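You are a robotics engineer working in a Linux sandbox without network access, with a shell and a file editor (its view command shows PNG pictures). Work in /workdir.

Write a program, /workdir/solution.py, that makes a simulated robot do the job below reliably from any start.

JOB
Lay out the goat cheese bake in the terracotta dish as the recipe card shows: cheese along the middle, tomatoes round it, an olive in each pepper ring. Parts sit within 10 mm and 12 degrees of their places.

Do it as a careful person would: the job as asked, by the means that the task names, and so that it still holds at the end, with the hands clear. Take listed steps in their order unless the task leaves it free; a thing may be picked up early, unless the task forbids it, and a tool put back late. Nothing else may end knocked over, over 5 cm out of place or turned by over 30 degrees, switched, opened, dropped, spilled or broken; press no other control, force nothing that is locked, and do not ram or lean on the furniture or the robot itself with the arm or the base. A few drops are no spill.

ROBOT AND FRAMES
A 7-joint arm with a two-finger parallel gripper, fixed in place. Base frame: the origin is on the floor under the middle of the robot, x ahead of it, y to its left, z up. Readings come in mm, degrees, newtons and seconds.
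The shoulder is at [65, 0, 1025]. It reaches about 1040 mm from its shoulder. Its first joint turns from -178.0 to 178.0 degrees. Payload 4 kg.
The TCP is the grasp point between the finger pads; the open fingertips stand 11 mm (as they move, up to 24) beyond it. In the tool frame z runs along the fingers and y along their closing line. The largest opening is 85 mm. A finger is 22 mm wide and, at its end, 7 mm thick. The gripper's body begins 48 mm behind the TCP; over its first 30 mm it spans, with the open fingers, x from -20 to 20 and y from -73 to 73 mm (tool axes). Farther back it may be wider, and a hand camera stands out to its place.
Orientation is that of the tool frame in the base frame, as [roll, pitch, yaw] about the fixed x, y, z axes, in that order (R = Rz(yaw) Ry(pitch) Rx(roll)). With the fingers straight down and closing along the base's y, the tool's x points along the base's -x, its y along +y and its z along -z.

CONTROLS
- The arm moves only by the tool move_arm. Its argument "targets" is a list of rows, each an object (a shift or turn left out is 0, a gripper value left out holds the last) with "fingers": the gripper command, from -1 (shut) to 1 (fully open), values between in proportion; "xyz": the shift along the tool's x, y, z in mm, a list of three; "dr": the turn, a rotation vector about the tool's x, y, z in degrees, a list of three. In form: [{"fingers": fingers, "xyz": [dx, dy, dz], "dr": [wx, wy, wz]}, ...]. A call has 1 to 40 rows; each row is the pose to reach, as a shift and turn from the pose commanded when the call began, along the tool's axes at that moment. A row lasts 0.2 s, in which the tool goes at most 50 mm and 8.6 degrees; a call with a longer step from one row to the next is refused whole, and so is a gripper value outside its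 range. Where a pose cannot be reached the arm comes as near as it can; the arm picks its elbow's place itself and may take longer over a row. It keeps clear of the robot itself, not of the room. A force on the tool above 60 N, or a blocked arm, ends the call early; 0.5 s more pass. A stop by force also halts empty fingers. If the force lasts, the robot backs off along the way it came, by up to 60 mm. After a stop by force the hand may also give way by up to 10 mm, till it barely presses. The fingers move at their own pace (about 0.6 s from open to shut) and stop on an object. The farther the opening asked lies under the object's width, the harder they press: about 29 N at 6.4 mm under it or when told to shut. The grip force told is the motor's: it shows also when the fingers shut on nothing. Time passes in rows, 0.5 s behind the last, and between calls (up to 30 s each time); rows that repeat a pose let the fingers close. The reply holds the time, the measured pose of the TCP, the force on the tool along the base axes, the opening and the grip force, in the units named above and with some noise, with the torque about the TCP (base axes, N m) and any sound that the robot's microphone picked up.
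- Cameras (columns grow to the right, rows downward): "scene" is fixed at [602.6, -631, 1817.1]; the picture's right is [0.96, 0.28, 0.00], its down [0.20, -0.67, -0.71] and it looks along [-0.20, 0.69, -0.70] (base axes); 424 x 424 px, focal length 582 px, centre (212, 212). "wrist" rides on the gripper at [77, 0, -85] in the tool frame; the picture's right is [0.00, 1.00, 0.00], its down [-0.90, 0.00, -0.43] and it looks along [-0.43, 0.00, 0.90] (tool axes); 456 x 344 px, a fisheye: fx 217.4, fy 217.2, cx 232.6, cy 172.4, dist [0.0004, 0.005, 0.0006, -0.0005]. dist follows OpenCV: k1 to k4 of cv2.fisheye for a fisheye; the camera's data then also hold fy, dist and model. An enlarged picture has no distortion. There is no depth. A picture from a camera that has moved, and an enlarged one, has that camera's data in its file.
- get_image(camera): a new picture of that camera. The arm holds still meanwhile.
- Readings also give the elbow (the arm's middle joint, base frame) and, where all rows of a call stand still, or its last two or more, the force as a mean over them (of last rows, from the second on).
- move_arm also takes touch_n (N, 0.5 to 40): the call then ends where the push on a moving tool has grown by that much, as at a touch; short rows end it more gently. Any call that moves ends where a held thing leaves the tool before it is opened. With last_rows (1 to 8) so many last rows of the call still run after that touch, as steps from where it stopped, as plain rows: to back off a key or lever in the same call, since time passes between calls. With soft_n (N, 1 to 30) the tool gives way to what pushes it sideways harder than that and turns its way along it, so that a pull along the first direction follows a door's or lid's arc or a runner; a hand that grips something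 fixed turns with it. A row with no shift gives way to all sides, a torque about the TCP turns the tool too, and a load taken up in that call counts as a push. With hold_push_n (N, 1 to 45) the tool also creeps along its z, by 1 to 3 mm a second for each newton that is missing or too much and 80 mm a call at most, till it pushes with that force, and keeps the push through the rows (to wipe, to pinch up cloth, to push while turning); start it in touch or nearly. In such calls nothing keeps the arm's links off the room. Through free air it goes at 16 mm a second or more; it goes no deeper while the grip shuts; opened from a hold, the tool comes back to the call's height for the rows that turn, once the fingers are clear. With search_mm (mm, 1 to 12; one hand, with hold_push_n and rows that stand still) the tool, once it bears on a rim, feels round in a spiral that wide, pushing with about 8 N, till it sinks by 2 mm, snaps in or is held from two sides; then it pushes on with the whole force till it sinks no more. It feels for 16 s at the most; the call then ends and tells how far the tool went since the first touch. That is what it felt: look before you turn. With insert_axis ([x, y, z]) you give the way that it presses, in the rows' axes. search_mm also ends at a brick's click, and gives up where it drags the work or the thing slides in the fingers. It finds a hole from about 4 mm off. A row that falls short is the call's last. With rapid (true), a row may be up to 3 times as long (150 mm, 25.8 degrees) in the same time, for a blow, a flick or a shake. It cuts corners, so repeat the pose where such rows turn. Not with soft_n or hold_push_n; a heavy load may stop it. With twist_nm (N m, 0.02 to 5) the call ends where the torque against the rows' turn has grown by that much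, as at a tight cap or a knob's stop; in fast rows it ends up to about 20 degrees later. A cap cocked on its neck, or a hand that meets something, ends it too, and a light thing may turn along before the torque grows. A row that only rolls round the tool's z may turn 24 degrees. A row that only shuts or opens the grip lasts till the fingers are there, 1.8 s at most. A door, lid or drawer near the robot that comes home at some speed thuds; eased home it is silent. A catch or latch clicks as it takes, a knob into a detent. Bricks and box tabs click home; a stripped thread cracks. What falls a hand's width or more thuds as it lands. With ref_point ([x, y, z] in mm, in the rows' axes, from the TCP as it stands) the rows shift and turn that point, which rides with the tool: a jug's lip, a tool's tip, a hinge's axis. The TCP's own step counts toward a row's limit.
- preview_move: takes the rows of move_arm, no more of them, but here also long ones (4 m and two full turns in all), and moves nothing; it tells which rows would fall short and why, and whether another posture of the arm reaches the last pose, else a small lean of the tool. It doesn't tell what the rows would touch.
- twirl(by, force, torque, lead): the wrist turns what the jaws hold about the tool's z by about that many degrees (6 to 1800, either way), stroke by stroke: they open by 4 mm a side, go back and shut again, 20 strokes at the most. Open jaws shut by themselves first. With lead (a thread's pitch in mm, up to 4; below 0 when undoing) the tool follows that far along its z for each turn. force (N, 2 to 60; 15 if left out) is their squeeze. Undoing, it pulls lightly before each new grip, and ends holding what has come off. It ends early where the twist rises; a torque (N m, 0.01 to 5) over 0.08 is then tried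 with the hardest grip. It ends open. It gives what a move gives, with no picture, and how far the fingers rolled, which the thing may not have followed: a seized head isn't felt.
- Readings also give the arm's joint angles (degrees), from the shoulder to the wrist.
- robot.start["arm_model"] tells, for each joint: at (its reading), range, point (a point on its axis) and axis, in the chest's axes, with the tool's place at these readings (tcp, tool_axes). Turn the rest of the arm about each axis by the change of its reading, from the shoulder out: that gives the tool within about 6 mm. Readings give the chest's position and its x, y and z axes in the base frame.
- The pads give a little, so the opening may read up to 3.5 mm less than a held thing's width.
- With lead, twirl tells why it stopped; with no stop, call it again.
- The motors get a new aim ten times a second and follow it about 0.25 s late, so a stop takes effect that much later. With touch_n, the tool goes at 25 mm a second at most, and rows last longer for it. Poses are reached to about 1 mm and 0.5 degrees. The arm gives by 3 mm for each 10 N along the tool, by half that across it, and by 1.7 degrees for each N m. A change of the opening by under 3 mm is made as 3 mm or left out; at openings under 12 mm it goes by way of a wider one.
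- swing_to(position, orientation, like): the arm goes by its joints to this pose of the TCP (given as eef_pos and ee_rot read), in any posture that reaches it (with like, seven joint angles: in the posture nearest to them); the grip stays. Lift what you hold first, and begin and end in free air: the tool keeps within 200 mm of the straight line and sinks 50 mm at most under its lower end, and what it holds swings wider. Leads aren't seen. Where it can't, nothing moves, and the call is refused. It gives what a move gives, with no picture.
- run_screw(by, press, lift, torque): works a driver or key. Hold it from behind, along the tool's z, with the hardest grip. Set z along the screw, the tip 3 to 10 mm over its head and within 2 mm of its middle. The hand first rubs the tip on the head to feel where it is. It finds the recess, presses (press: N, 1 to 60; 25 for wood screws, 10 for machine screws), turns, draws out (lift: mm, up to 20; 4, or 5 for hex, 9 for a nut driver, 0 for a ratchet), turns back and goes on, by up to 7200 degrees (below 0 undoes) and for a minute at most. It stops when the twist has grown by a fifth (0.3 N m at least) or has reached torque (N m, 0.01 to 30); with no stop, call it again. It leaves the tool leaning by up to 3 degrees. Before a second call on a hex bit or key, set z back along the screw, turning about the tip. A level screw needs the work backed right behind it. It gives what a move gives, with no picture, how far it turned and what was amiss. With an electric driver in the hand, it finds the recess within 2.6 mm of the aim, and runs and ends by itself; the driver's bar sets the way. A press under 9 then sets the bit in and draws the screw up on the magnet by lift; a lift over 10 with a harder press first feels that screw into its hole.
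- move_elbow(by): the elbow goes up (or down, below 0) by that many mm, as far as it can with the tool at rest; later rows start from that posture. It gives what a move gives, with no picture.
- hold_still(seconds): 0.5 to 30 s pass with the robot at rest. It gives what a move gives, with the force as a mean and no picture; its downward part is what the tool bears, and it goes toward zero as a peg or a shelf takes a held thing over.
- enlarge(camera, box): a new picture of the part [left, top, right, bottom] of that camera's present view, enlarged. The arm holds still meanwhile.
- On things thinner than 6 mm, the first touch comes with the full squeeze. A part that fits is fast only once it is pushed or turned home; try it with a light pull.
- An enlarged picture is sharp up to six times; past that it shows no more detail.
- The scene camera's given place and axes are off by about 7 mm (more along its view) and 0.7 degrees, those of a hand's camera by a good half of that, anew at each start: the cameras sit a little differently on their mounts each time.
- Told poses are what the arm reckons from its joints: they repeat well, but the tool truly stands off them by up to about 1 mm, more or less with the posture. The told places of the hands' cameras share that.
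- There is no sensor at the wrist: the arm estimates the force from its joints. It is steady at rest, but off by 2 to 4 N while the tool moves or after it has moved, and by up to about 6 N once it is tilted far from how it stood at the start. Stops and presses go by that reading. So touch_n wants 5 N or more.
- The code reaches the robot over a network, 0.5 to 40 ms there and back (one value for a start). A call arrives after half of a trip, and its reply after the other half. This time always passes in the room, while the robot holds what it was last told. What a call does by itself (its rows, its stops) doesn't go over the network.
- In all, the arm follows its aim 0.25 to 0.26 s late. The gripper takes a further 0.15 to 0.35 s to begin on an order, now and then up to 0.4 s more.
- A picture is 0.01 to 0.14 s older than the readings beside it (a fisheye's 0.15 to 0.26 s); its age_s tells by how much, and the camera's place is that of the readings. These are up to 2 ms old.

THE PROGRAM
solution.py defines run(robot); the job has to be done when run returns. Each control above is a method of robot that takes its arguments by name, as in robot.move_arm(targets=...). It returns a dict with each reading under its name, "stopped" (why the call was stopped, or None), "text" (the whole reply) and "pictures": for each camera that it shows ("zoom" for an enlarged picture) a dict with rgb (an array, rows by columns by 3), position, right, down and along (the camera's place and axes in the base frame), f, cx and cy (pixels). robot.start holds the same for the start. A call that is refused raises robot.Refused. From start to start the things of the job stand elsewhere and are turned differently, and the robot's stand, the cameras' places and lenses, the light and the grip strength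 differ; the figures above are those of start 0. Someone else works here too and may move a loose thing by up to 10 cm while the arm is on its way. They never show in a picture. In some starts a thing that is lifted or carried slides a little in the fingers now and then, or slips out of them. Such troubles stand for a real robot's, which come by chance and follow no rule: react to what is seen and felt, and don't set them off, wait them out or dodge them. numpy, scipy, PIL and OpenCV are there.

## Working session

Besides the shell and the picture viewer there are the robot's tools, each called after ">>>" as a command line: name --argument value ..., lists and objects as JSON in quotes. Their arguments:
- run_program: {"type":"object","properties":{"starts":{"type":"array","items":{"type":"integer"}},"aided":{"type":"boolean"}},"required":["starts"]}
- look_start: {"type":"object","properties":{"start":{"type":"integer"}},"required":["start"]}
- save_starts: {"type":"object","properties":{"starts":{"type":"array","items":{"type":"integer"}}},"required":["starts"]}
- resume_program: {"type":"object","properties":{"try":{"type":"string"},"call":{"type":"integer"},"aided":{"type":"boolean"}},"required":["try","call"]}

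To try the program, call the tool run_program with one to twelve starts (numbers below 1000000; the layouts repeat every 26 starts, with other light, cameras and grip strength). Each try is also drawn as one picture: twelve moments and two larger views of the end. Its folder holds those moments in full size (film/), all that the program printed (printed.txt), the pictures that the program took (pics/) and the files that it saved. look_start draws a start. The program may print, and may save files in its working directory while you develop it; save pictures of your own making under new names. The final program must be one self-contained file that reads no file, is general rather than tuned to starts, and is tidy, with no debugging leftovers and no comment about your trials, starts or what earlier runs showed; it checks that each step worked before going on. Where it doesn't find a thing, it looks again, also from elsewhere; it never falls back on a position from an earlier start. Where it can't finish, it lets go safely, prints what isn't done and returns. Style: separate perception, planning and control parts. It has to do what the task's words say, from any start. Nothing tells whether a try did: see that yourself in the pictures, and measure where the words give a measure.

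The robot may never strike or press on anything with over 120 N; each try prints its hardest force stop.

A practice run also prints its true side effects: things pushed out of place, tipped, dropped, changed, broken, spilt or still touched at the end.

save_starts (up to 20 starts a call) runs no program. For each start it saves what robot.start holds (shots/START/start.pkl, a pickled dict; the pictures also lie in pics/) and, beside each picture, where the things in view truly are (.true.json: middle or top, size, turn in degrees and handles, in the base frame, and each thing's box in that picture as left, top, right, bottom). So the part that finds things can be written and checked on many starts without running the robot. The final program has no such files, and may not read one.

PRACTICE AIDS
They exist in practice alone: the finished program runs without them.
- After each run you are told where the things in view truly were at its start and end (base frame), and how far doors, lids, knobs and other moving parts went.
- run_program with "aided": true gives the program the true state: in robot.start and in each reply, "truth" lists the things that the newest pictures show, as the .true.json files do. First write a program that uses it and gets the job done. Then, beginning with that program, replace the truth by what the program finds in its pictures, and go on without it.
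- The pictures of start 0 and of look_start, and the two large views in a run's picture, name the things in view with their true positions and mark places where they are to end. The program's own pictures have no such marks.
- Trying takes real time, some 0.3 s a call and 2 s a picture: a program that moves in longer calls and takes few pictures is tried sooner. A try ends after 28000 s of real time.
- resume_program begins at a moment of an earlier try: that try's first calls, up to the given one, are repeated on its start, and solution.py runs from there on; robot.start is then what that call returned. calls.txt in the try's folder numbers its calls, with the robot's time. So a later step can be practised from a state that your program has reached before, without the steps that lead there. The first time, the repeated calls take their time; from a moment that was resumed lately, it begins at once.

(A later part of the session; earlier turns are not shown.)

View /workdir/view/a.png

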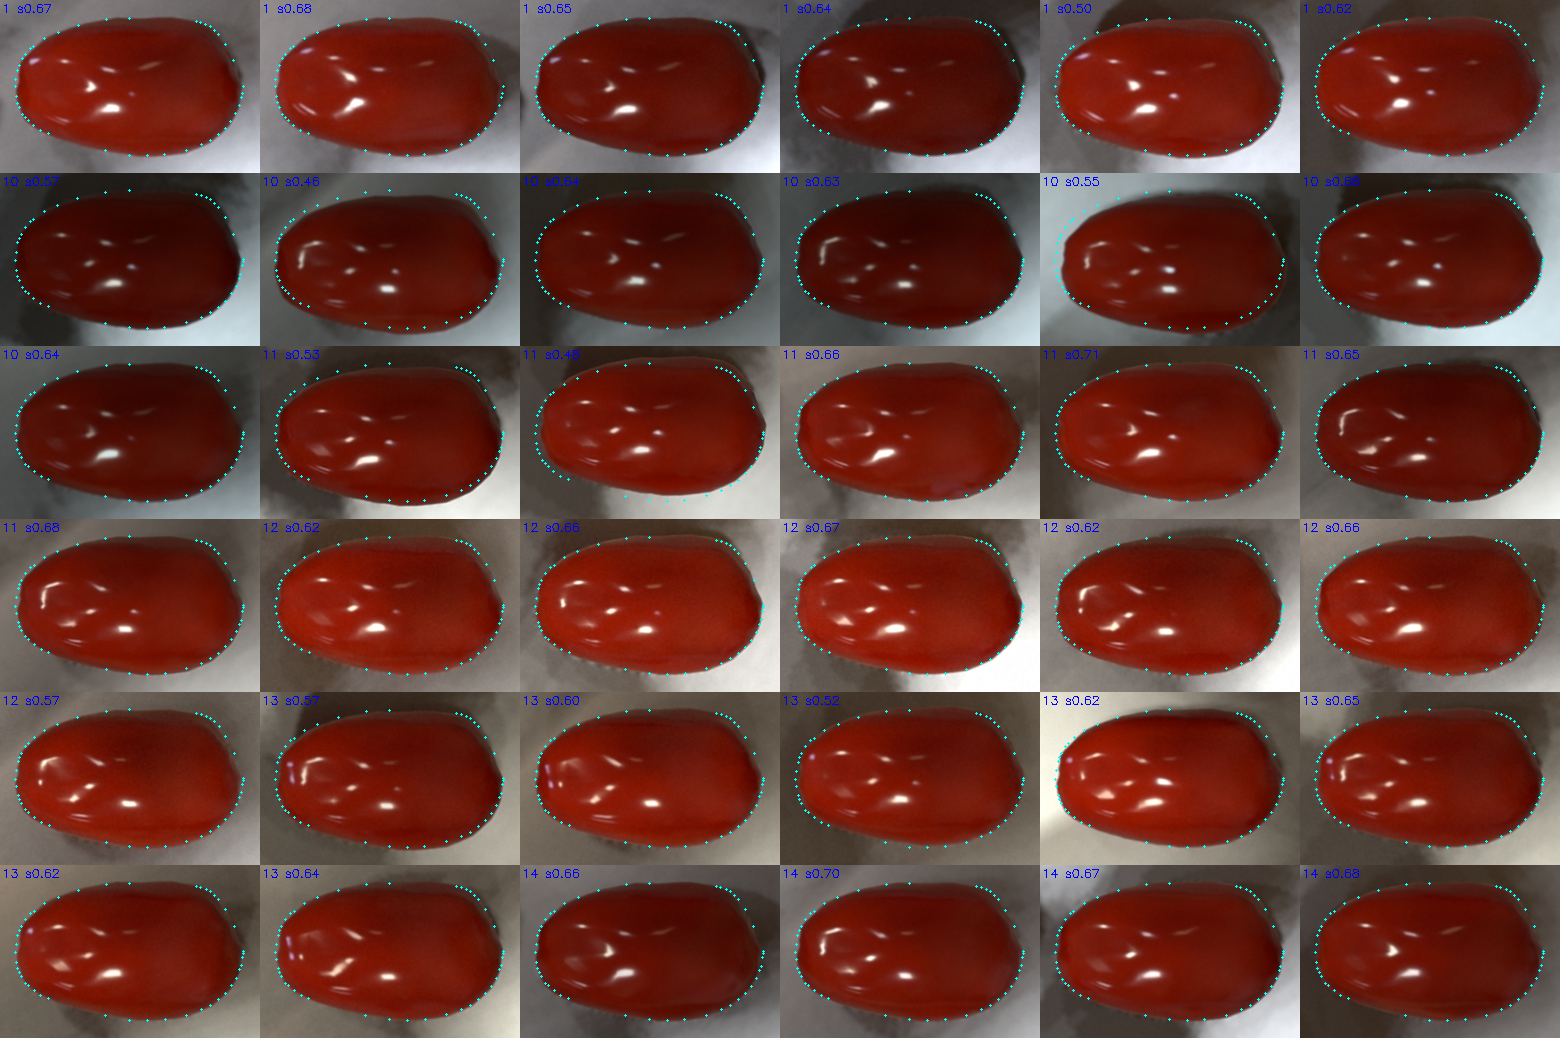

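```bash
cd /workdir; wc -l src/*; cat src/a_head.py src/b_perception.py
```

```text
  165 src/a_head.py
  260 src/b_perception.py
  299 src/c_fitting.py
  303 src/d_planning.py
  133 src/e_control.py
  422 src/f_job.py
 1582 total
"""Lay out the goat cheese bake in the terracotta dish, as the recipe card shows.

Units are mm, degrees and newtons; positions are in the base frame unless noted.
The file has five parts: facts and geometry, perception, planning, control, the job.
"""
from contextlib import suppress
from dataclasses import dataclass, replace
from functools import cache
from itertools import product
from operator import itemgetter

import cv2
import numpy as np
from scipy import ndimage
from scipy.interpolate import CubicSpline
from scipy.spatial.transform import Rotation

# ======================================================================================
# Facts and geometry
# ======================================================================================

CHEESE, TOMATO, RING, OLIVE = "cheese round", "tomato", "pepper ring", "olive"
SIZE = {CHEESE: (48.0, 48.0, 20.0), TOMATO: (63.0, 38.5, 33.0),
        RING: (41.0, 41.0, 10.0), OLIVE: (23.0, 17.6, 17.2)}
ROUND = (CHEESE, RING)
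SYMMETRY = {CHEESE: 15, RING: 15, TOMATO: 360, OLIVE: 180}  # turns that leave a part as it was

TABLE_Z = 740.0
TRAY_Z = TABLE_Z + 4
BOARD_Z = TABLE_Z + 12
SAUCE_Z = TABLE_Z + 11.3
CHEESE_TOP_Z = SAUCE_Z + SIZE[CHEESE][2]
RIM_Z = TABLE_Z + 43
DISH_RADII = np.array([169.8, 110.7])
BOARD_SIZE = np.array([270.0, 240.0])
CARD_WIDTH, CARD_LENGTH, CARD_SLOPE = 432.0, 305.0, np.radians(60)

SHOULDER = np.array([65.0, 0.0, 1025.0])
UP = np.array([0.0, 0.0, 1.0])


def wrap(angle, period=360.0):
    return (angle + period / 2) % period - period / 2


def heading(angle):
    return np.array([np.cos(np.radians(angle)), np.sin(np.radians(angle)), 0.0])


def bearing(vector):
    return np.degrees(np.arctan2(vector[1], vector[0]))


def unit(vectors):
    return vectors / (np.linalg.norm(vectors, axis=-1, keepdims=True) + 1e-12)


def turn(rotation_vector):
    return Rotation.from_rotvec(rotation_vector, degrees=True).as_matrix()


def turn_vector(matrix):
    return Rotation.from_matrix(matrix).as_rotvec(degrees=True)


def tilt_to(direction):
    """The shortest turn that takes the vertical to this direction, as a rotation vector."""
    axis = np.cross(UP, direction)
    return unit(axis) * np.degrees(np.arctan2(np.linalg.norm(axis), direction[2]))


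def spacing(a, b):
    """Distance between two points as seen from above."""
    return float(np.hypot(a[0] - b[0], a[1] - b[1]))


def grid(*axes):
    return np.stack(np.meshgrid(*axes, indexing="ij"), -1).reshape(-1, len(axes))


@dataclass(frozen=True, eq=False)
class Frame:
    """A position with three axes (the columns of `axes`)."""
    origin: np.ndarray
    axes: np.ndarray

    @staticmethod
    def level(x, y, z, yaw):
        return Frame(np.array([x, y, z], float), turn(UP * yaw))

    @property
    def yaw(self):
        return bearing(self.axes[:, 0])

    @property
    def tilt(self):
        return np.degrees(np.arccos(min(1.0, abs(self.axes[2, 2]))))

    def outer(self, points):
        return np.asarray(points, float) @ self.axes.T + self.origin

    def inner(self, points):
        return (np.asarray(points, float) - self.origin) @ self.axes

    def shifted(self, shift):
        return Frame(self.origin + shift, self.axes)

    def inverse(self):
        return Frame(-self.origin @ self.axes, self.axes.T)

    def __matmul__(self, other):
        return Frame(self.outer(other.origin), self.axes @ other.axes)


@dataclass(frozen=True, eq=False)
class Part:
    """A piece of food. Its frame lies in its middle, x towards a tomato's wide end."""
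    kind: str
    frame: Frame
    score: float = 0.0

    @property
    def centre(self):
        return self.frame.origin

    @property
    def foot(self):
        """The height of its lowest point."""
        half, rise = np.array(SIZE[self.kind]) / 2, self.frame.axes[2]
        if self.kind in ROUND:
            return self.centre[2] - half[0] * np.hypot(*rise[:2]) - half[2] * abs(rise[2])
        return self.centre[2] - np.linalg.norm(half * rise)


def fingertip(opening):
    """How far the fingertips stand beyond the TCP."""
    return np.sqrt(57.1 ** 2 - (opening / 2 - 4.9) ** 2) - 32.5


def finger_thickness(behind_tip):
    return np.interp(behind_tip, [5, 7, 9, 14, 20, 35, 50], [7, 10.5, 12, 13.3, 14, 20, 32])


def card_distance(card, points):
    """Distance to the recipe card and its stand. The card's frame lies in the middle of
    its foot, x pointing to its back."""
    back, across, up = np.moveaxis(card.inner(points), -1, 0)
    return np.maximum.reduce([np.abs(across) - CARD_WIDTH / 2,
                              up * np.cos(CARD_SLOPE) - back * np.sin(CARD_SLOPE),
                              up - CARD_LENGTH * np.sin(CARD_SLOPE)])


def board_distance(board, points):
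    """Distance from the cutting board's outline as seen from above, below 0 inside."""
    beyond = np.abs(board.inner(points)[..., :2]) - BOARD_SIZE / 2
    return np.linalg.norm(np.maximum(beyond, 0), axis=-1) + np.minimum(beyond.max(-1), 0)


def rim_distance(dish, points):
    """Distance from the dish's outline as seen from above, below 0 inside."""
    scaled = dish.inner(points)[..., :2] / DISH_RADII + 1e-9
    size = np.linalg.norm(scaled, axis=-1)
    return (size - 1) * size / np.linalg.norm(scaled / DISH_RADII, axis=-1)


# ======================================================================================
# Perception: pictures
# ======================================================================================

@dataclass(frozen=True, eq=False)
class View:
    """A picture with the camera's frame and, for the wrist camera, the hand in front of it.

    Its tones are logarithmic, so that shade and exposure hardly change the first two:
    redness (R over G), yellowness (G over B) and lightness (G).
    """
    picture: dict
    tones: np.ndarray
    eye: Frame
    tool: Frame = None
    opening: float = 0.0

    @staticmethod
    def of(picture, tool=None, opening=0.0):
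        red, green, blue = cv2.split(np.log(picture["rgb"].astype(np.float32) + 8))
        axes = np.column_stack([picture["right"], picture["down"], picture["along"]])
        return View(picture, cv2.merge([red - green, green - blue, green]),
                    Frame(np.array(picture["position"], float), axes), tool, opening)

    def remounted(self, mount):
        return replace(self, eye=self.eye @ mount)

    def project(self, points):
        lens, local = self.picture, self.eye.inner(points)
        aside = np.linalg.norm(local[..., :2], axis=-1, keepdims=True) + 1e-9
        angle = np.arctan2(aside, local[..., 2:])
        if lens.get("model") == "fisheye":
            radius = angle * np.polyval([*lens["dist"][::-1], 1], angle ** 2)
        else:
            radius = np.tan(np.minimum(angle, 1.5))
        focal = [lens["f"], lens.get("fy", lens["f"])]
        return local[..., :2] / aside * radius * focal + [lens["cx"], lens["cy"]]

    def pixels_per_mm(self, point):
        return self.picture["f"] / np.linalg.norm(point - self.eye.origin)

    def shows(self, points):
        """Whether these points are in the picture and not behind the hand."""
        pixels = self.project(points)
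        shown = np.all((pixels > 3) & (pixels < np.array(self.tones.shape[1::-1]) - 4), -1)
        if self.tool is None:
            return shown
        shown &= unit(self.eye.inner(points))[..., 2] > 0.55
        eye = self.tool.inner(self.eye.origin)
        ray = self.tool.inner(points) - eye
        for face in (12, 0, -12):
            share = (face - eye[0]) / np.minimum(ray[..., 0], -1e-6)
            aside = np.abs(eye[1] + share * ray[..., 1]) - self.opening / 2
            behind = fingertip(self.opening) - eye[2] - share * ray[..., 2]
            on_finger = (behind > -3) & (aside > -2) & (aside < finger_thickness(behind + 6) + 6)
            shown &= ~((share < 1) & (on_finger | (behind > 48)))
        return shown


def sample(image, pixels):
    """The image's values at these pixels, given as an array of any shape by 2."""
    flat = pixels.reshape(-1, 2).astype(np.float32)
    rows = np.resize(flat, (len(flat) // 1024 + 1, 1024, 2))
    values = cv2.remap(image, rows, None, cv2.INTER_LINEAR, borderMode=cv2.BORDER_REPLICATE)
    values = values.reshape(-1, *image.shape[2:])[:len(flat)]
    return values.reshape(pixels.shape[:-1] + image.shape[2:])


def ramp(values, low, high):
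    return np.clip((values - low) / (high - low), 0, 1).astype(np.float32)


def slopes(image, blur):
    """The image's gradient as complex numbers."""
    smooth = cv2.GaussianBlur(image, (0, 0), blur)
    return (cv2.Sobel(smooth, -1, 1, 0) + 1j * cv2.Sobel(smooth, -1, 0, 1)) / 8


# ======================================================================================
# Perception: finding things roughly
# ======================================================================================

LEAST_LIKENESS = {CHEESE: 0.42, TOMATO: 0.45, RING: 0.25, OLIVE: 0.4}
SURE_LIKENESS = {CHEESE: 0.6, TOMATO: 0.7, RING: 0.5, OLIVE: 0.62}


def find_card(view):
    """The frame of the recipe card, a white sloping rectangle, or None."""
    white = view.picture["rgb"].min(2).astype(np.float32)
    white = np.minimum(white / np.percentile(white, 97), 1)

    def border(poses, inset):
        across = np.linspace(-1, 1, 9) * (CARD_WIDTH / 2 - 20)
        along = np.linspace(20, CARD_LENGTH - 20, 7)
        u, v = np.r_[grid(across, [inset, CARD_LENGTH - inset]),
                     grid(np.array([-1, 1]) * (CARD_WIDTH / 2 - inset), along)].T
        flat = poses[:, :1] + 1j * poses[:, 1:2] + np.exp(1j * np.radians(poses[:, 2:])) * (
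            v * np.cos(CARD_SLOPE) + 1j * u)
        height = np.broadcast_to(TABLE_Z + 3 + v * np.sin(CARD_SLOPE), flat.shape)
        return np.stack([flat.real, flat.imag, height], -1)

    def best(poses, image, inset):
        inside, outside = (border(poses, side * inset) for side in (1, -1))
        step = sample(image, view.project(inside)) - sample(image, view.project(outside))
        scores = (np.clip(step, -0.35, 0.35) * (view.shows(inside) & view.shows(outside))).mean(1)
        return poses[scores.argmax()], scores.max()

    poses = np.array([[*(SHOULDER + radius * heading(side))[:2], side + skew]
                      for radius in range(450, 1000, 20)
                      for side in np.arange(-105, 105, np.degrees(20 / radius))
                      for skew in range(-35, 36, 5)])
    blank = cv2.GaussianBlur(cv2.morphologyEx(white, cv2.MORPH_CLOSE, np.ones((7, 7))), (0, 0), 2)
    pose, score = best(poses, blank, 18)
    for inset, step in ((10, 4), (5, 1.5)):
        nearby = grid(*[np.arange(-6, 7)] * 3) * [step, step, step / 4]
        pose, score = best(pose + nearby, white, inset)
    return Frame.level(pose[0], pose[1], TABLE_Z + 3, pose[2]) if score > 0.1 else None


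def wood_tone(view, card):
    """The table's colour, taken in front of the card. Other colours are judged against it."""
    points = card.outer(grid(np.arange(-120, -10, 5), np.arange(-450, 450, 5), [0]))
    tones = sample(view.tones, view.project(points[view.shows(points)]))
    return (np.median(tones, 0) * [1, 1, 0]).astype(np.float32)


@dataclass(frozen=True, eq=False)
class TopView:
    """A square of the table, redrawn from one picture as if seen from straight above."""
    CELL = 2.0
    points: np.ndarray
    tones: np.ndarray
    shown: np.ndarray

    @staticmethod
    def of(view, centre, reach, height, card, wood):
        steps = np.arange(-reach, reach + 1, TopView.CELL)
        x, y = np.meshgrid(centre[0] + steps, centre[1] + steps)
        points = np.stack([x, y, np.full_like(x, height)], -1)
        shown = view.shows(points)
        for share in (0, 0.15, 0.3, 0.45):
            shown &= card_distance(card, points + share * (view.eye.origin - points)) > 8
        blur = max(0.3, 0.5 * TopView.CELL * view.pixels_per_mm(centre))
        tones = sample(cv2.GaussianBlur(view.tones, (0, 0), blur), view.project(points))
        return TopView(points, tones - wood, shown)

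    @staticmethod
    def band(inner, outer):
        reach = int(outer / TopView.CELL)
        y, x = np.mgrid[-reach:reach + 1, -reach:reach + 1] * TopView.CELL
        return (np.hypot(x, y) >= inner) & (np.hypot(x, y) <= outer), x + 1j * y

    def mean(self, image, inner, outer):
        """The image's mean between two distances from each cell."""
        band, _ = self.band(inner, outer)
        return cv2.filter2D(image.astype(np.float32), -1, band / band.sum())

    def morph(self, image, operation, radius):
        return cv2.morphologyEx(image.astype(np.float32), operation,
                                self.band(0, radius)[0].astype(np.uint8))

    def roundness(self, radius):
        """How well the edges round each cell follow a circle of this radius."""
        square = (slopes(self.tones, 0.7) ** 2).sum(-1)
        edges = square / (np.abs(square) + 0.012 ** 2) * self.shown
        band, offset = self.band(radius - 2.5, radius + 2.5)
        circle = band * np.exp(2j * np.angle(offset)) / band.sum()
        return cv2.filter2D(edges.real, -1, circle.real) + cv2.filter2D(edges.imag, -1, circle.imag)

    def likeness(self, kind):
        """How much each cell looks like the middle of such a part, up to about 1."""
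        red, yellow, light = cv2.split(self.tones)
        green = ramp(yellow - red, 0.08, 0.22) * ramp(light, 3.0, 3.5) * self.shown
        no_ring = ramp(-self.mean(green, 10, 22), -0.25, -0.1)
        if kind == CHEESE:
            white = ramp(-red - yellow, 0.06, 0.18) * ramp(light, 4.2, 4.5)
            return self.roundness(24) * ramp(self.mean(white, 0, 19), 0.1, 0.5) * no_ring
        if kind == RING:
            return 1.5 * (self.mean(green, 13, 22) - self.mean(green, 27, 33)
                          - 0.5 * self.mean(green, 0, 6))
        if kind == TOMATO:
            usual = cv2.medianBlur((255 * ramp(red, 0, 2.55)).astype(np.uint8), 55) / 100
            ripe = ramp(red - usual, 0.15, 0.5) * ramp(red - yellow, 0.15, 0.35) * self.shown
            return self.mean(ripe, 0, 17) - self.mean(ripe, 36, 42)
        dark = ramp(self.morph(light + 0.5 * yellow, cv2.MORPH_BLACKHAT, 16), 0.2, 0.7)
        streak = cv2.dilate(self.mean(dark, 0, 4), self.band(17, 20)[0].astype(np.uint8))
        return ((self.mean(dark, 0, 7) - 0.5 * self.mean(dark, 14, 19) - 0.5 * streak) * no_ring
                * ramp(-self.mean(red + yellow, 0, 6), -0.35, -0.1)
                * ramp(self.mean(light, 16, 26), 4.0, 4.5))

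    def patches(self, mask, radius):
        """The outlines of the mask's patches, without anything thinner than two radii."""
        solid = self.morph(ndimage.binary_fill_holes(mask), cv2.MORPH_OPEN, radius)
        contours, _ = cv2.findContours(solid.astype(np.uint8), cv2.RETR_EXTERNAL, cv2.CHAIN_APPROX_NONE)
        return [self.points[cells[:, 0, 1], cells[:, 0, 0], :2].astype(np.float32)
                for cells in contours if len(cells) > 20]


def blend(views, measure, centre, reach, height, card, wood):
    """The mean over the views of a measure of their top views; steep views count most."""
    total = weights = 0
    for view in views:
        top = TopView.of(view, centre, reach, height, card, wood)
        weight = ramp(top.mean(top.shown, 0, 16), 0.7, 1) * unit(view.eye.origin - top.points)[..., 2] ** 6
        total, weights = total + weight * measure(top), weights + weight
    return top, total / (weights + 0.04)


def find_parts(views, kind, centre, reach, card, wood):
    """Likely places of such parts round a centre, the likeliest first."""
    middle = TABLE_Z + 6 + SIZE[kind][2] / 2
    top, scores = blend(views, lambda top: top.morph(top.likeness(kind), cv2.MORPH_DILATE, 3),
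                        centre, reach, middle + (8 if kind == CHEESE else 0), card, wood)
    scores = cv2.GaussianBlur(scores, (0, 0), 1.5)
    peaks = (scores == ndimage.maximum_filter(scores, 17)) & (scores > LEAST_LIKENESS[kind])
    parts = [Part(kind, Frame.level(*point[:2], middle, 0), score)
             for point, score in zip(top.points[peaks], scores[peaks])]
    return sorted(parts, key=lambda part: -part.score)


def likeliest(parts, point):
    """Which of these finds is most likely the part that was last seen at this point."""
    def merit(part):
        distance = spacing(part.centre, point)
        return part.score + 0.25 * (distance < 25) - distance / 800

    return max(parts, key=merit)


def apart(part, other):
    """Whether two finds are far enough from each other to be two things."""
    return spacing(part.centre, other.centre) > (SIZE[part.kind][1] + SIZE[other.kind][1]) / 2 - 4


def find_dish(view, centre, card, wood):
    """The frame of the dish, a large red oval, or None. The frame lies on the table."""
    top = TopView.of(view, centre, 450, RIM_Z, card, wood)
    for patch in top.patches(top.shown & (top.tones @ [1, -0.5, 0] > 0.16), 40):
        (x, y), (width, length), angle = cv2.fitEllipse(cv2.convexHull(patch))
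        if np.abs(np.array([length, width]) / 2 - DISH_RADII).max() < 30:
            return Frame.level(x, y, TABLE_Z, angle + 90)
    return None


def find_board(views, centre, card, wood):
    """The frame of the cutting board, a rectangle paler than the table, or None."""
    top, pale = blend(views, lambda top: ramp(top.tones @ [-1, -1, 0], 0, 0.45),
                      centre, 700, BOARD_Z, card, wood)
    pale, points = pale[::2, ::2].astype(np.float32), top.points[::2, ::2]
    cells = grid(*[np.arange(-52, 53)] * 2, [0])[:, [1, 0, 2]] * 2 * TopView.CELL
    best, board = 0.25, None
    for yaw in range(0, 180, 3):
        outside = (np.abs(cells @ turn(UP * yaw))[:, :2] - BOARD_SIZE / 2).max(1).reshape(105, 105)
        border = -np.sign(outside) * (np.abs(outside) < 14)
        scores = cv2.filter2D(pale, -1, 2 * border / np.abs(border).sum())
        if scores.max() > best:
            best, board = scores.max(), Frame.level(*points.reshape(-1, 3)[scores.argmax()], yaw)
    return board
```

```bash
cd /workdir; cat src/c_fitting.py
```

```text
# ======================================================================================
# Perception: fitting outlines
# ======================================================================================

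DISH, BOARD, RINGED = "dish", "board", "olive in a ring"
ANGLES = np.linspace(0, 2 * np.pi, 48, endpoint=False)
SPOKES = np.column_stack([np.cos(ANGLES), np.sin(ANGLES), 0 * ANGLES])
LEVEL = 9.0

# What is greater inside a thing than outside, as weights of the tones; None for any change.
# In a ring an olive lies among dark shadows and mirrors the green all round its edge, so
# there it is told by its redness, which ends a little inside its outline.
INSIDE = {CHEESE: None, RING: None, TOMATO: (1, 0, -0.5), OLIVE: (-0.5, -0.5, -1),
          RINGED: (1, 0, 0), DISH: (1, 0, 0), BOARD: (-1, -1, 0.5)}
FAINT_EDGE = {CHEESE: 0.008, RING: 0.04, TOMATO: 0.04, OLIVE: 0.05,
              RINGED: 0.02, DISH: 0.02, BOARD: 0.03}
ANY_CHANGE = np.array([1.5, 1.5, 1.0], np.float32)


def skin(kind, left, right):
    """Points on the skin of an oblong part. `left` and `right` give how far it reaches to
    either side, at even steps round its outline from the front end to the back."""
    length, width, height = SIZE[kind]
    steps, round_about = grid(np.linspace(0, np.pi, 61), ANGLES).T
    left, right = (CubicSpline(np.linspace(0, np.pi, len(side) + 2), [0, *side, 0])(steps)
                   for side in (left, right))
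    girth = (left + right) / 2
    return np.column_stack([length / 2 * np.cos(steps),
                            (left - right) / 2 + girth * np.cos(round_about),
                            girth * height / width * np.sin(round_about)])


SKINS = {TOMATO: skin(TOMATO, [6.4, 16.6, 18.3, 19, 17.5, 13.9, 8.4],
                      [8.1, 14.9, 18.5, 19, 16.2, 13.2, 8.4]),
         OLIVE: skin(OLIVE, [4.5, 7.7, 8.8, 7.7, 4.5], [4.5, 7.7, 8.8, 7.7, 4.5])}
SKINS[RINGED] = SKINS[OLIVE] * (1 - 2.4 / np.array(SIZE[OLIVE]))

# The edges of the round parts: radius, height, +1 for an outer edge or -1 for a hole, and
# between which slopes of the view onto the wall there (above 0 from outside) they show.
CIRCLES = {CHEESE: [(23.6, 8.5, 1, -9, 0), (22.4, 10, 1, 0, 9), (23.6, -8.5, 1, 0.1, 9)],
           RING: [(19.4, 5.0, 1, -9, 9), (15.1, 5.0, -1, -9, 9),
                  (20.3, -4.5, 1, 0.2, 9), (15.1, -5.0, -1, -9, -0.25)]}

# How far an outline may differ from the above: all round, then in waves along it.
BUMP_DOUBTS = {CHEESE: [0.2] + [0.7] * 6, RING: [0.2] + [0.7] * 6,
               TOMATO: [0.12], OLIVE: [0.1], RINGED: [0.2]}


def looks(kind, centre):
    """What a part looks like where it lies, as a key to the tables above."""
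    return RINGED if kind == OLIVE and centre[2] > CHEESE_TOP_Z else kind


def outline(kind, eye):
    """The edges of a part that show from `eye`: points and their anticlockwise tangents,
    all in the part's own frame."""
    if kind in SKINS:
        toward = unit(eye)
        side = unit(np.cross(toward, [0.6, 0.8, 0.01]))
        outward = SPOKES[:, :2] @ np.array([side, np.cross(toward, side)])
        seen = SKINS[kind] / (np.linalg.norm(eye) - SKINS[kind] @ toward)[:, None]
        return SKINS[kind][(seen @ outward.T).argmax(0)], np.cross(toward, outward)
    points, tangents = [], []
    for radius, height, sense, low, high in CIRCLES[kind]:
        slope = (SPOKES @ eye - radius) / abs(eye[2])
        spokes = SPOKES[(slope > low) & (slope <= high)]
        points.append(radius * spokes + height * UP)
        tangents.append(sense * np.cross(UP, spokes))
    return np.concatenate(points), np.concatenate(tangents)


def bumped(points, bumps):
    """The points of a part's outline, moved in or out by its own size and unevenness."""
    angle = np.arctan2(points[:, 1], points[:, 0])
    waves = [np.cos(0 * angle)] + [wave(k * angle) for k in (2, 3, 4) for wave in (np.cos, np.sin)]
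    return points + unit(points * [1, 1, 0]) * (bumps @ waves[:len(bumps)])[:, None]


def outward_in(view, points, tangents):
    """The pixels of edge points, and the direction out of the thing at each."""
    pixels = view.project(points)
    along = unit(view.project(points + tangents) - pixels)
    return pixels, along[:, ::-1] * [-1, 1]


@dataclass(frozen=True, eq=False)
class Edges:
    """Where a view shows an edge near each of some expected points, and how clearly."""
    view: View
    pixels: np.ndarray
    outward: np.ndarray
    weights: np.ndarray
    shown: np.ndarray
    scale: float

    @staticmethod
    def near(view, kind, points, tangents, reach):
        pixels, outward = outward_in(view, points, tangents)
        scale = view.pixels_per_mm(points.mean(0))
        steps = int(2 * reach * scale) + 7
        offsets = np.arange(-steps, steps + 1) / 2
        line = pixels[:, None] + outward[:, None] * offsets[:, None]
        along = outward[:, None, ::-1] * [1, -1]
        profile = np.mean([sample(view.tones, line + shift * along) for shift in range(-3, 4)], 0)
        drop = -2 * ndimage.gaussian_filter1d(profile, 2, axis=1, order=1)
        strength = (np.linalg.norm(drop * ANY_CHANGE, axis=-1) if INSIDE[kind] is None
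                    else np.maximum(drop @ INSIDE[kind], 0))
        clarity = strength ** 2 / (strength ** 2 + FAINT_EDGE[kind] ** 2)
        peak = strength == ndimage.maximum_filter1d(strength, 7, axis=1)
        within = np.abs(offsets) <= reach * scale + 0.5
        merit = peak * within * clarity * strength ** 0.3 * np.exp(-(offsets / (reach * scale + 1)) ** 2)
        if kind == DISH:  # the gloss on the rim makes a second edge, a little farther in
            merit *= np.exp(offsets / scale / 3.5)
        rows, best = np.arange(len(points)), merit.argmax(1).clip(1, 2 * steps - 1)
        before, at, after = (strength[rows, best + k] for k in (-1, 0, 1))
        nudge = np.clip((after - before) / (2 * at - before - after + 1e-9) / 4, -0.25, 0.25)
        shown = view.shows(points)
        return Edges(view, pixels + outward * (offsets[best] + nudge)[:, None], outward,
                     clarity[rows, best] * (merit.max(1) > 0) * shown, shown, scale)

    def misses(self, points, view=None):
        """How far these points lie outside the edges that were found, in mm."""
        pixels = (view or self.view).project(points)
        return ((pixels - self.pixels) * self.outward).sum(1) / self.scale


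def settle(kind, views, shape, values, doubt, reaches, tolerance, aim=lambda view, values: view):
    """Change the values till the outline that they describe lies on the views' edges.

    shape(view, values) gives the outline as the view sees it now, as a function that
    returns its points and tangents for any values. `doubt` is how far each value may
    well be off. Returns the values and the share of the outline that lies on edges.
    """
    first = values = np.array(values, float)
    for reach in reaches:
        drawn = [shape(view, values) for view in views]
        found = [Edges.near(aim(view, values), kind, *draw(values), reach)
                 for view, draw in zip(views, drawn)]
        weights = np.concatenate([edges.weights for edges in found])

        def misses(trial):
            return np.concatenate([edges.misses(draw(trial)[0], aim(view, trial))
                                   for view, draw, edges in zip(views, drawn, found)])

        for _ in range(3):
            now = misses(values)
            change = np.column_stack([misses(values + step) - now for step in np.diag(doubt) / 100]) * 100
            trust = weights / (1 + (now / max(tolerance, reach / 3)) ** 2) ** 2 / tolerance ** 2
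            values = values - doubt * np.linalg.solve(
                change.T * trust @ change + np.eye(len(values)),
                change.T * trust @ now + (values - first) / doubt)
    shown = sum(edges.shown.sum() for edges in found)
    support = weights @ np.exp(-(misses(values) / (2 * tolerance)) ** 2)
    return values, support / max(shown, len(weights) / 2)


def edge_field(view, kind):
    """For each pixel the direction out of the thing, if an edge of it runs near by."""
    faint = FAINT_EDGE[kind]
    if INSIDE[kind] is None:
        square = (slopes(view.tones * ANY_CHANGE, 1.5) ** 2).sum(-1)
        edges = square / (np.abs(square) + faint ** 2)
    else:
        drop = -slopes(view.tones @ np.float32(INSIDE[kind]), 1.0)
        edges = drop * np.abs(drop) / (np.abs(drop) ** 2 + faint ** 2)
    return cv2.merge([edges.real.astype(np.float32), edges.imag.astype(np.float32)])


def likely_frames(views, kind, centre, turns, shifts, count):
    """The best few of all these turns and shifts of a part, judged by the views' edges."""
    kind, scores = looks(kind, centre), np.zeros((len(turns), len(shifts)))
    for view in views:
        edges = cv2.GaussianBlur(edge_field(view, kind), (0, 0), view.pixels_per_mm(centre))
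        moves = view.project(centre + shifts) - view.project(centre)
        for row, axes in zip(scores, turns):
            frame = Frame(centre, axes)
            points, tangents = outline(kind, frame.inner(view.eye.origin))
            pixels, outward = outward_in(view, frame.outer(points), tangents @ axes.T)
            wanted = (outward @ [1, 1j]) ** (2 if INSIDE[kind] is None else 1)
            wanted = np.column_stack([wanted.real, wanted.imag]) / len(points)
            row += sample(edges, pixels + moves[:, None]).reshape(len(shifts), -1) @ wanted.ravel()
    return [Frame(centre + shifts[scores[k].argmax()], turns[k])
            for k in np.argsort(-scores.max(1))[:count]]


def refine_part(views, kind, frame, shift_doubt, turn_doubt):
    """Fit a part that is nearly in this frame. The doubts go along the frame's axes."""
    look = looks(kind, frame.origin)

    def posed(values):
        return frame @ Frame(values[:3], turn(values[3:6]))

    def shape(view, values):
        points, tangents = outline(look, posed(values).inner(view.eye.origin))

        def draw(trial):
            pose = posed(trial)
            return pose.outer(bumped(points, trial[6:])), tangents @ pose.axes.T
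        return draw

    doubt = np.r_[shift_doubt, turn_doubt, BUMP_DOUBTS[look]]
    values, support = settle(look, views, shape, 0 * doubt, doubt, (2.5, 2.5, 2, 1.5, 1), 0.4)
    return Part(kind, posed(values), support)


def recheck_part(views, part):
    """Fit a part again that should still be as it was."""
    yaw_doubt = 0.01 if part.kind in ROUND else 5
    return refine_part(views, part.kind, part.frame, [3, 3, 0.5], [0.01, 0.01, yaw_doubt])


def rested(part, levels):
    """The part laid flat on the nearest of these levels, if it is close to lying so."""
    if part.frame.tilt > LEVEL:
        return part
    height = min(np.array(levels) + SIZE[part.kind][2] / 2, key=lambda z: abs(z - part.centre[2]))
    if abs(height - part.centre[2]) > 8:
        height = max(part.centre[2], TABLE_Z + SIZE[part.kind][2] / 2)
    return replace(part, frame=Frame.level(*part.centre[:2], height, part.frame.yaw))


def measure_part(views, guess, levels, rises):
    """Fit a part near a guess to close views from different sides.

    `levels` are the surfaces that it may lie on; a round part may lean from one to another.
    `rises` are the heights above the guess that are tried.
    """
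    kind, steps = guess.kind, np.arange(-14, 15, 2)
    shift_doubt = [5, 5, 5 if len(rises) > 1 else 0.5]

    def fits(turns, turn_doubt, rises):
        frames = likely_frames(views, kind, guess.centre, turns, grid(steps, steps, rises), 4)
        return [refine_part(views, kind, frame, shift_doubt, turn_doubt) for frame in frames]

    def merit(part):
        off_level = np.abs(np.array(levels) + SIZE[kind][2] / 2 - part.centre[2]).min()
        return part.score + 0.07 * (part.frame.tilt < LEVEL and off_level < 4.5)

    if kind not in ROUND:
        turns = [turn(UP * yaw) for yaw in range(0, SYMMETRY[kind], 15)]
        found = fits(turns, [0.01, 0.01, 10], rises)
    else:
        found = [fits([np.eye(3)], [0.01] * 3, rises[k:k + 3])[0] for k in range(0, len(rises), 3)]
        if len(levels) > 1:
            turns = [turn(tilt * heading(side)) for tilt, step in ((12, 45), (22, 30), (33, 24))
                     for side in range(0, 360, step)]
            found += fits(turns, [10, 10, 0.01], rises)
    return rested(max(found, key=merit), levels)


def rim_shape(values):
    """The dish's outline for the values x, y and yaw."""
    dish = Frame.level(values[0], values[1], RIM_Z + 0.5, values[2])
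    spokes = np.r_[SPOKES, SPOKES @ turn(UP * 180 / len(SPOKES))]
    radii = np.r_[DISH_RADII, 0]
    return dish.outer(spokes * radii), unit(np.cross(UP, spokes) * radii) @ dish.axes.T


def measure_dish(views, dish):
    """Fit the dish's rim. Returns its frame and how well the views bear it out."""
    values, support = settle(DISH, views, lambda *_: rim_shape, [*dish.origin[:2], dish.yaw],
                             np.array([10, 10, 5.0]), (8, 4, 2), 0.5)
    return Frame.level(values[0], values[1], TABLE_Z, values[2]), support


def dish_stands(view, dish):
    """Whether the part of the rim that this view shows is where the dish should be."""
    seen, support = measure_dish([view], dish)
    rim, _ = rim_shape([*seen.origin[:2], seen.yaw])
    return support > 0.3 and np.abs(rim_distance(dish, rim[view.shows(rim)])).mean() < 4


def measure_mount(views, dish):
    """How the wrist camera sits off its told place, from views of the dish's rim."""
    def mount(values):
        return Frame(values[3:6], turn(values[6:]))

    values, support = settle(DISH, views, lambda *_: rim_shape, [*dish.origin[:2], dish.yaw] + [0] * 6,
                             np.array([20, 20, 5, 4, 4, 4, 0.5, 0.5, 0.5]), (12, 8, 5, 3, 2), 0.5,
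                             lambda view, values: view.remounted(mount(values)))
    return mount(values), Frame.level(values[0], values[1], TABLE_Z, values[2]), support


def measure_board(views, board):
    """Fit the edges of the cutting board."""
    steps = np.linspace(-0.45, 0.45, 16)
    side = np.column_stack([0 * steps + 0.5, steps, 0 * steps])
    points = np.concatenate([side @ turn(UP * 90 * k).T for k in range(4)])
    tangents = np.repeat([heading(90 * k + 90) for k in range(4)], len(steps), 0)

    def draw(values):
        frame = Frame.level(values[0], values[1], BOARD_Z, values[2])
        return frame.outer(points * [*BOARD_SIZE, 0]), tangents @ frame.axes.T

    values, _ = settle(BOARD, views, lambda *_: draw, [*board.origin[:2], board.yaw],
                       np.array([10, 10, 3.0]), (10, 6, 3), 1.0)
    return Frame.level(values[0], values[1], BOARD_Z, values[2])
```

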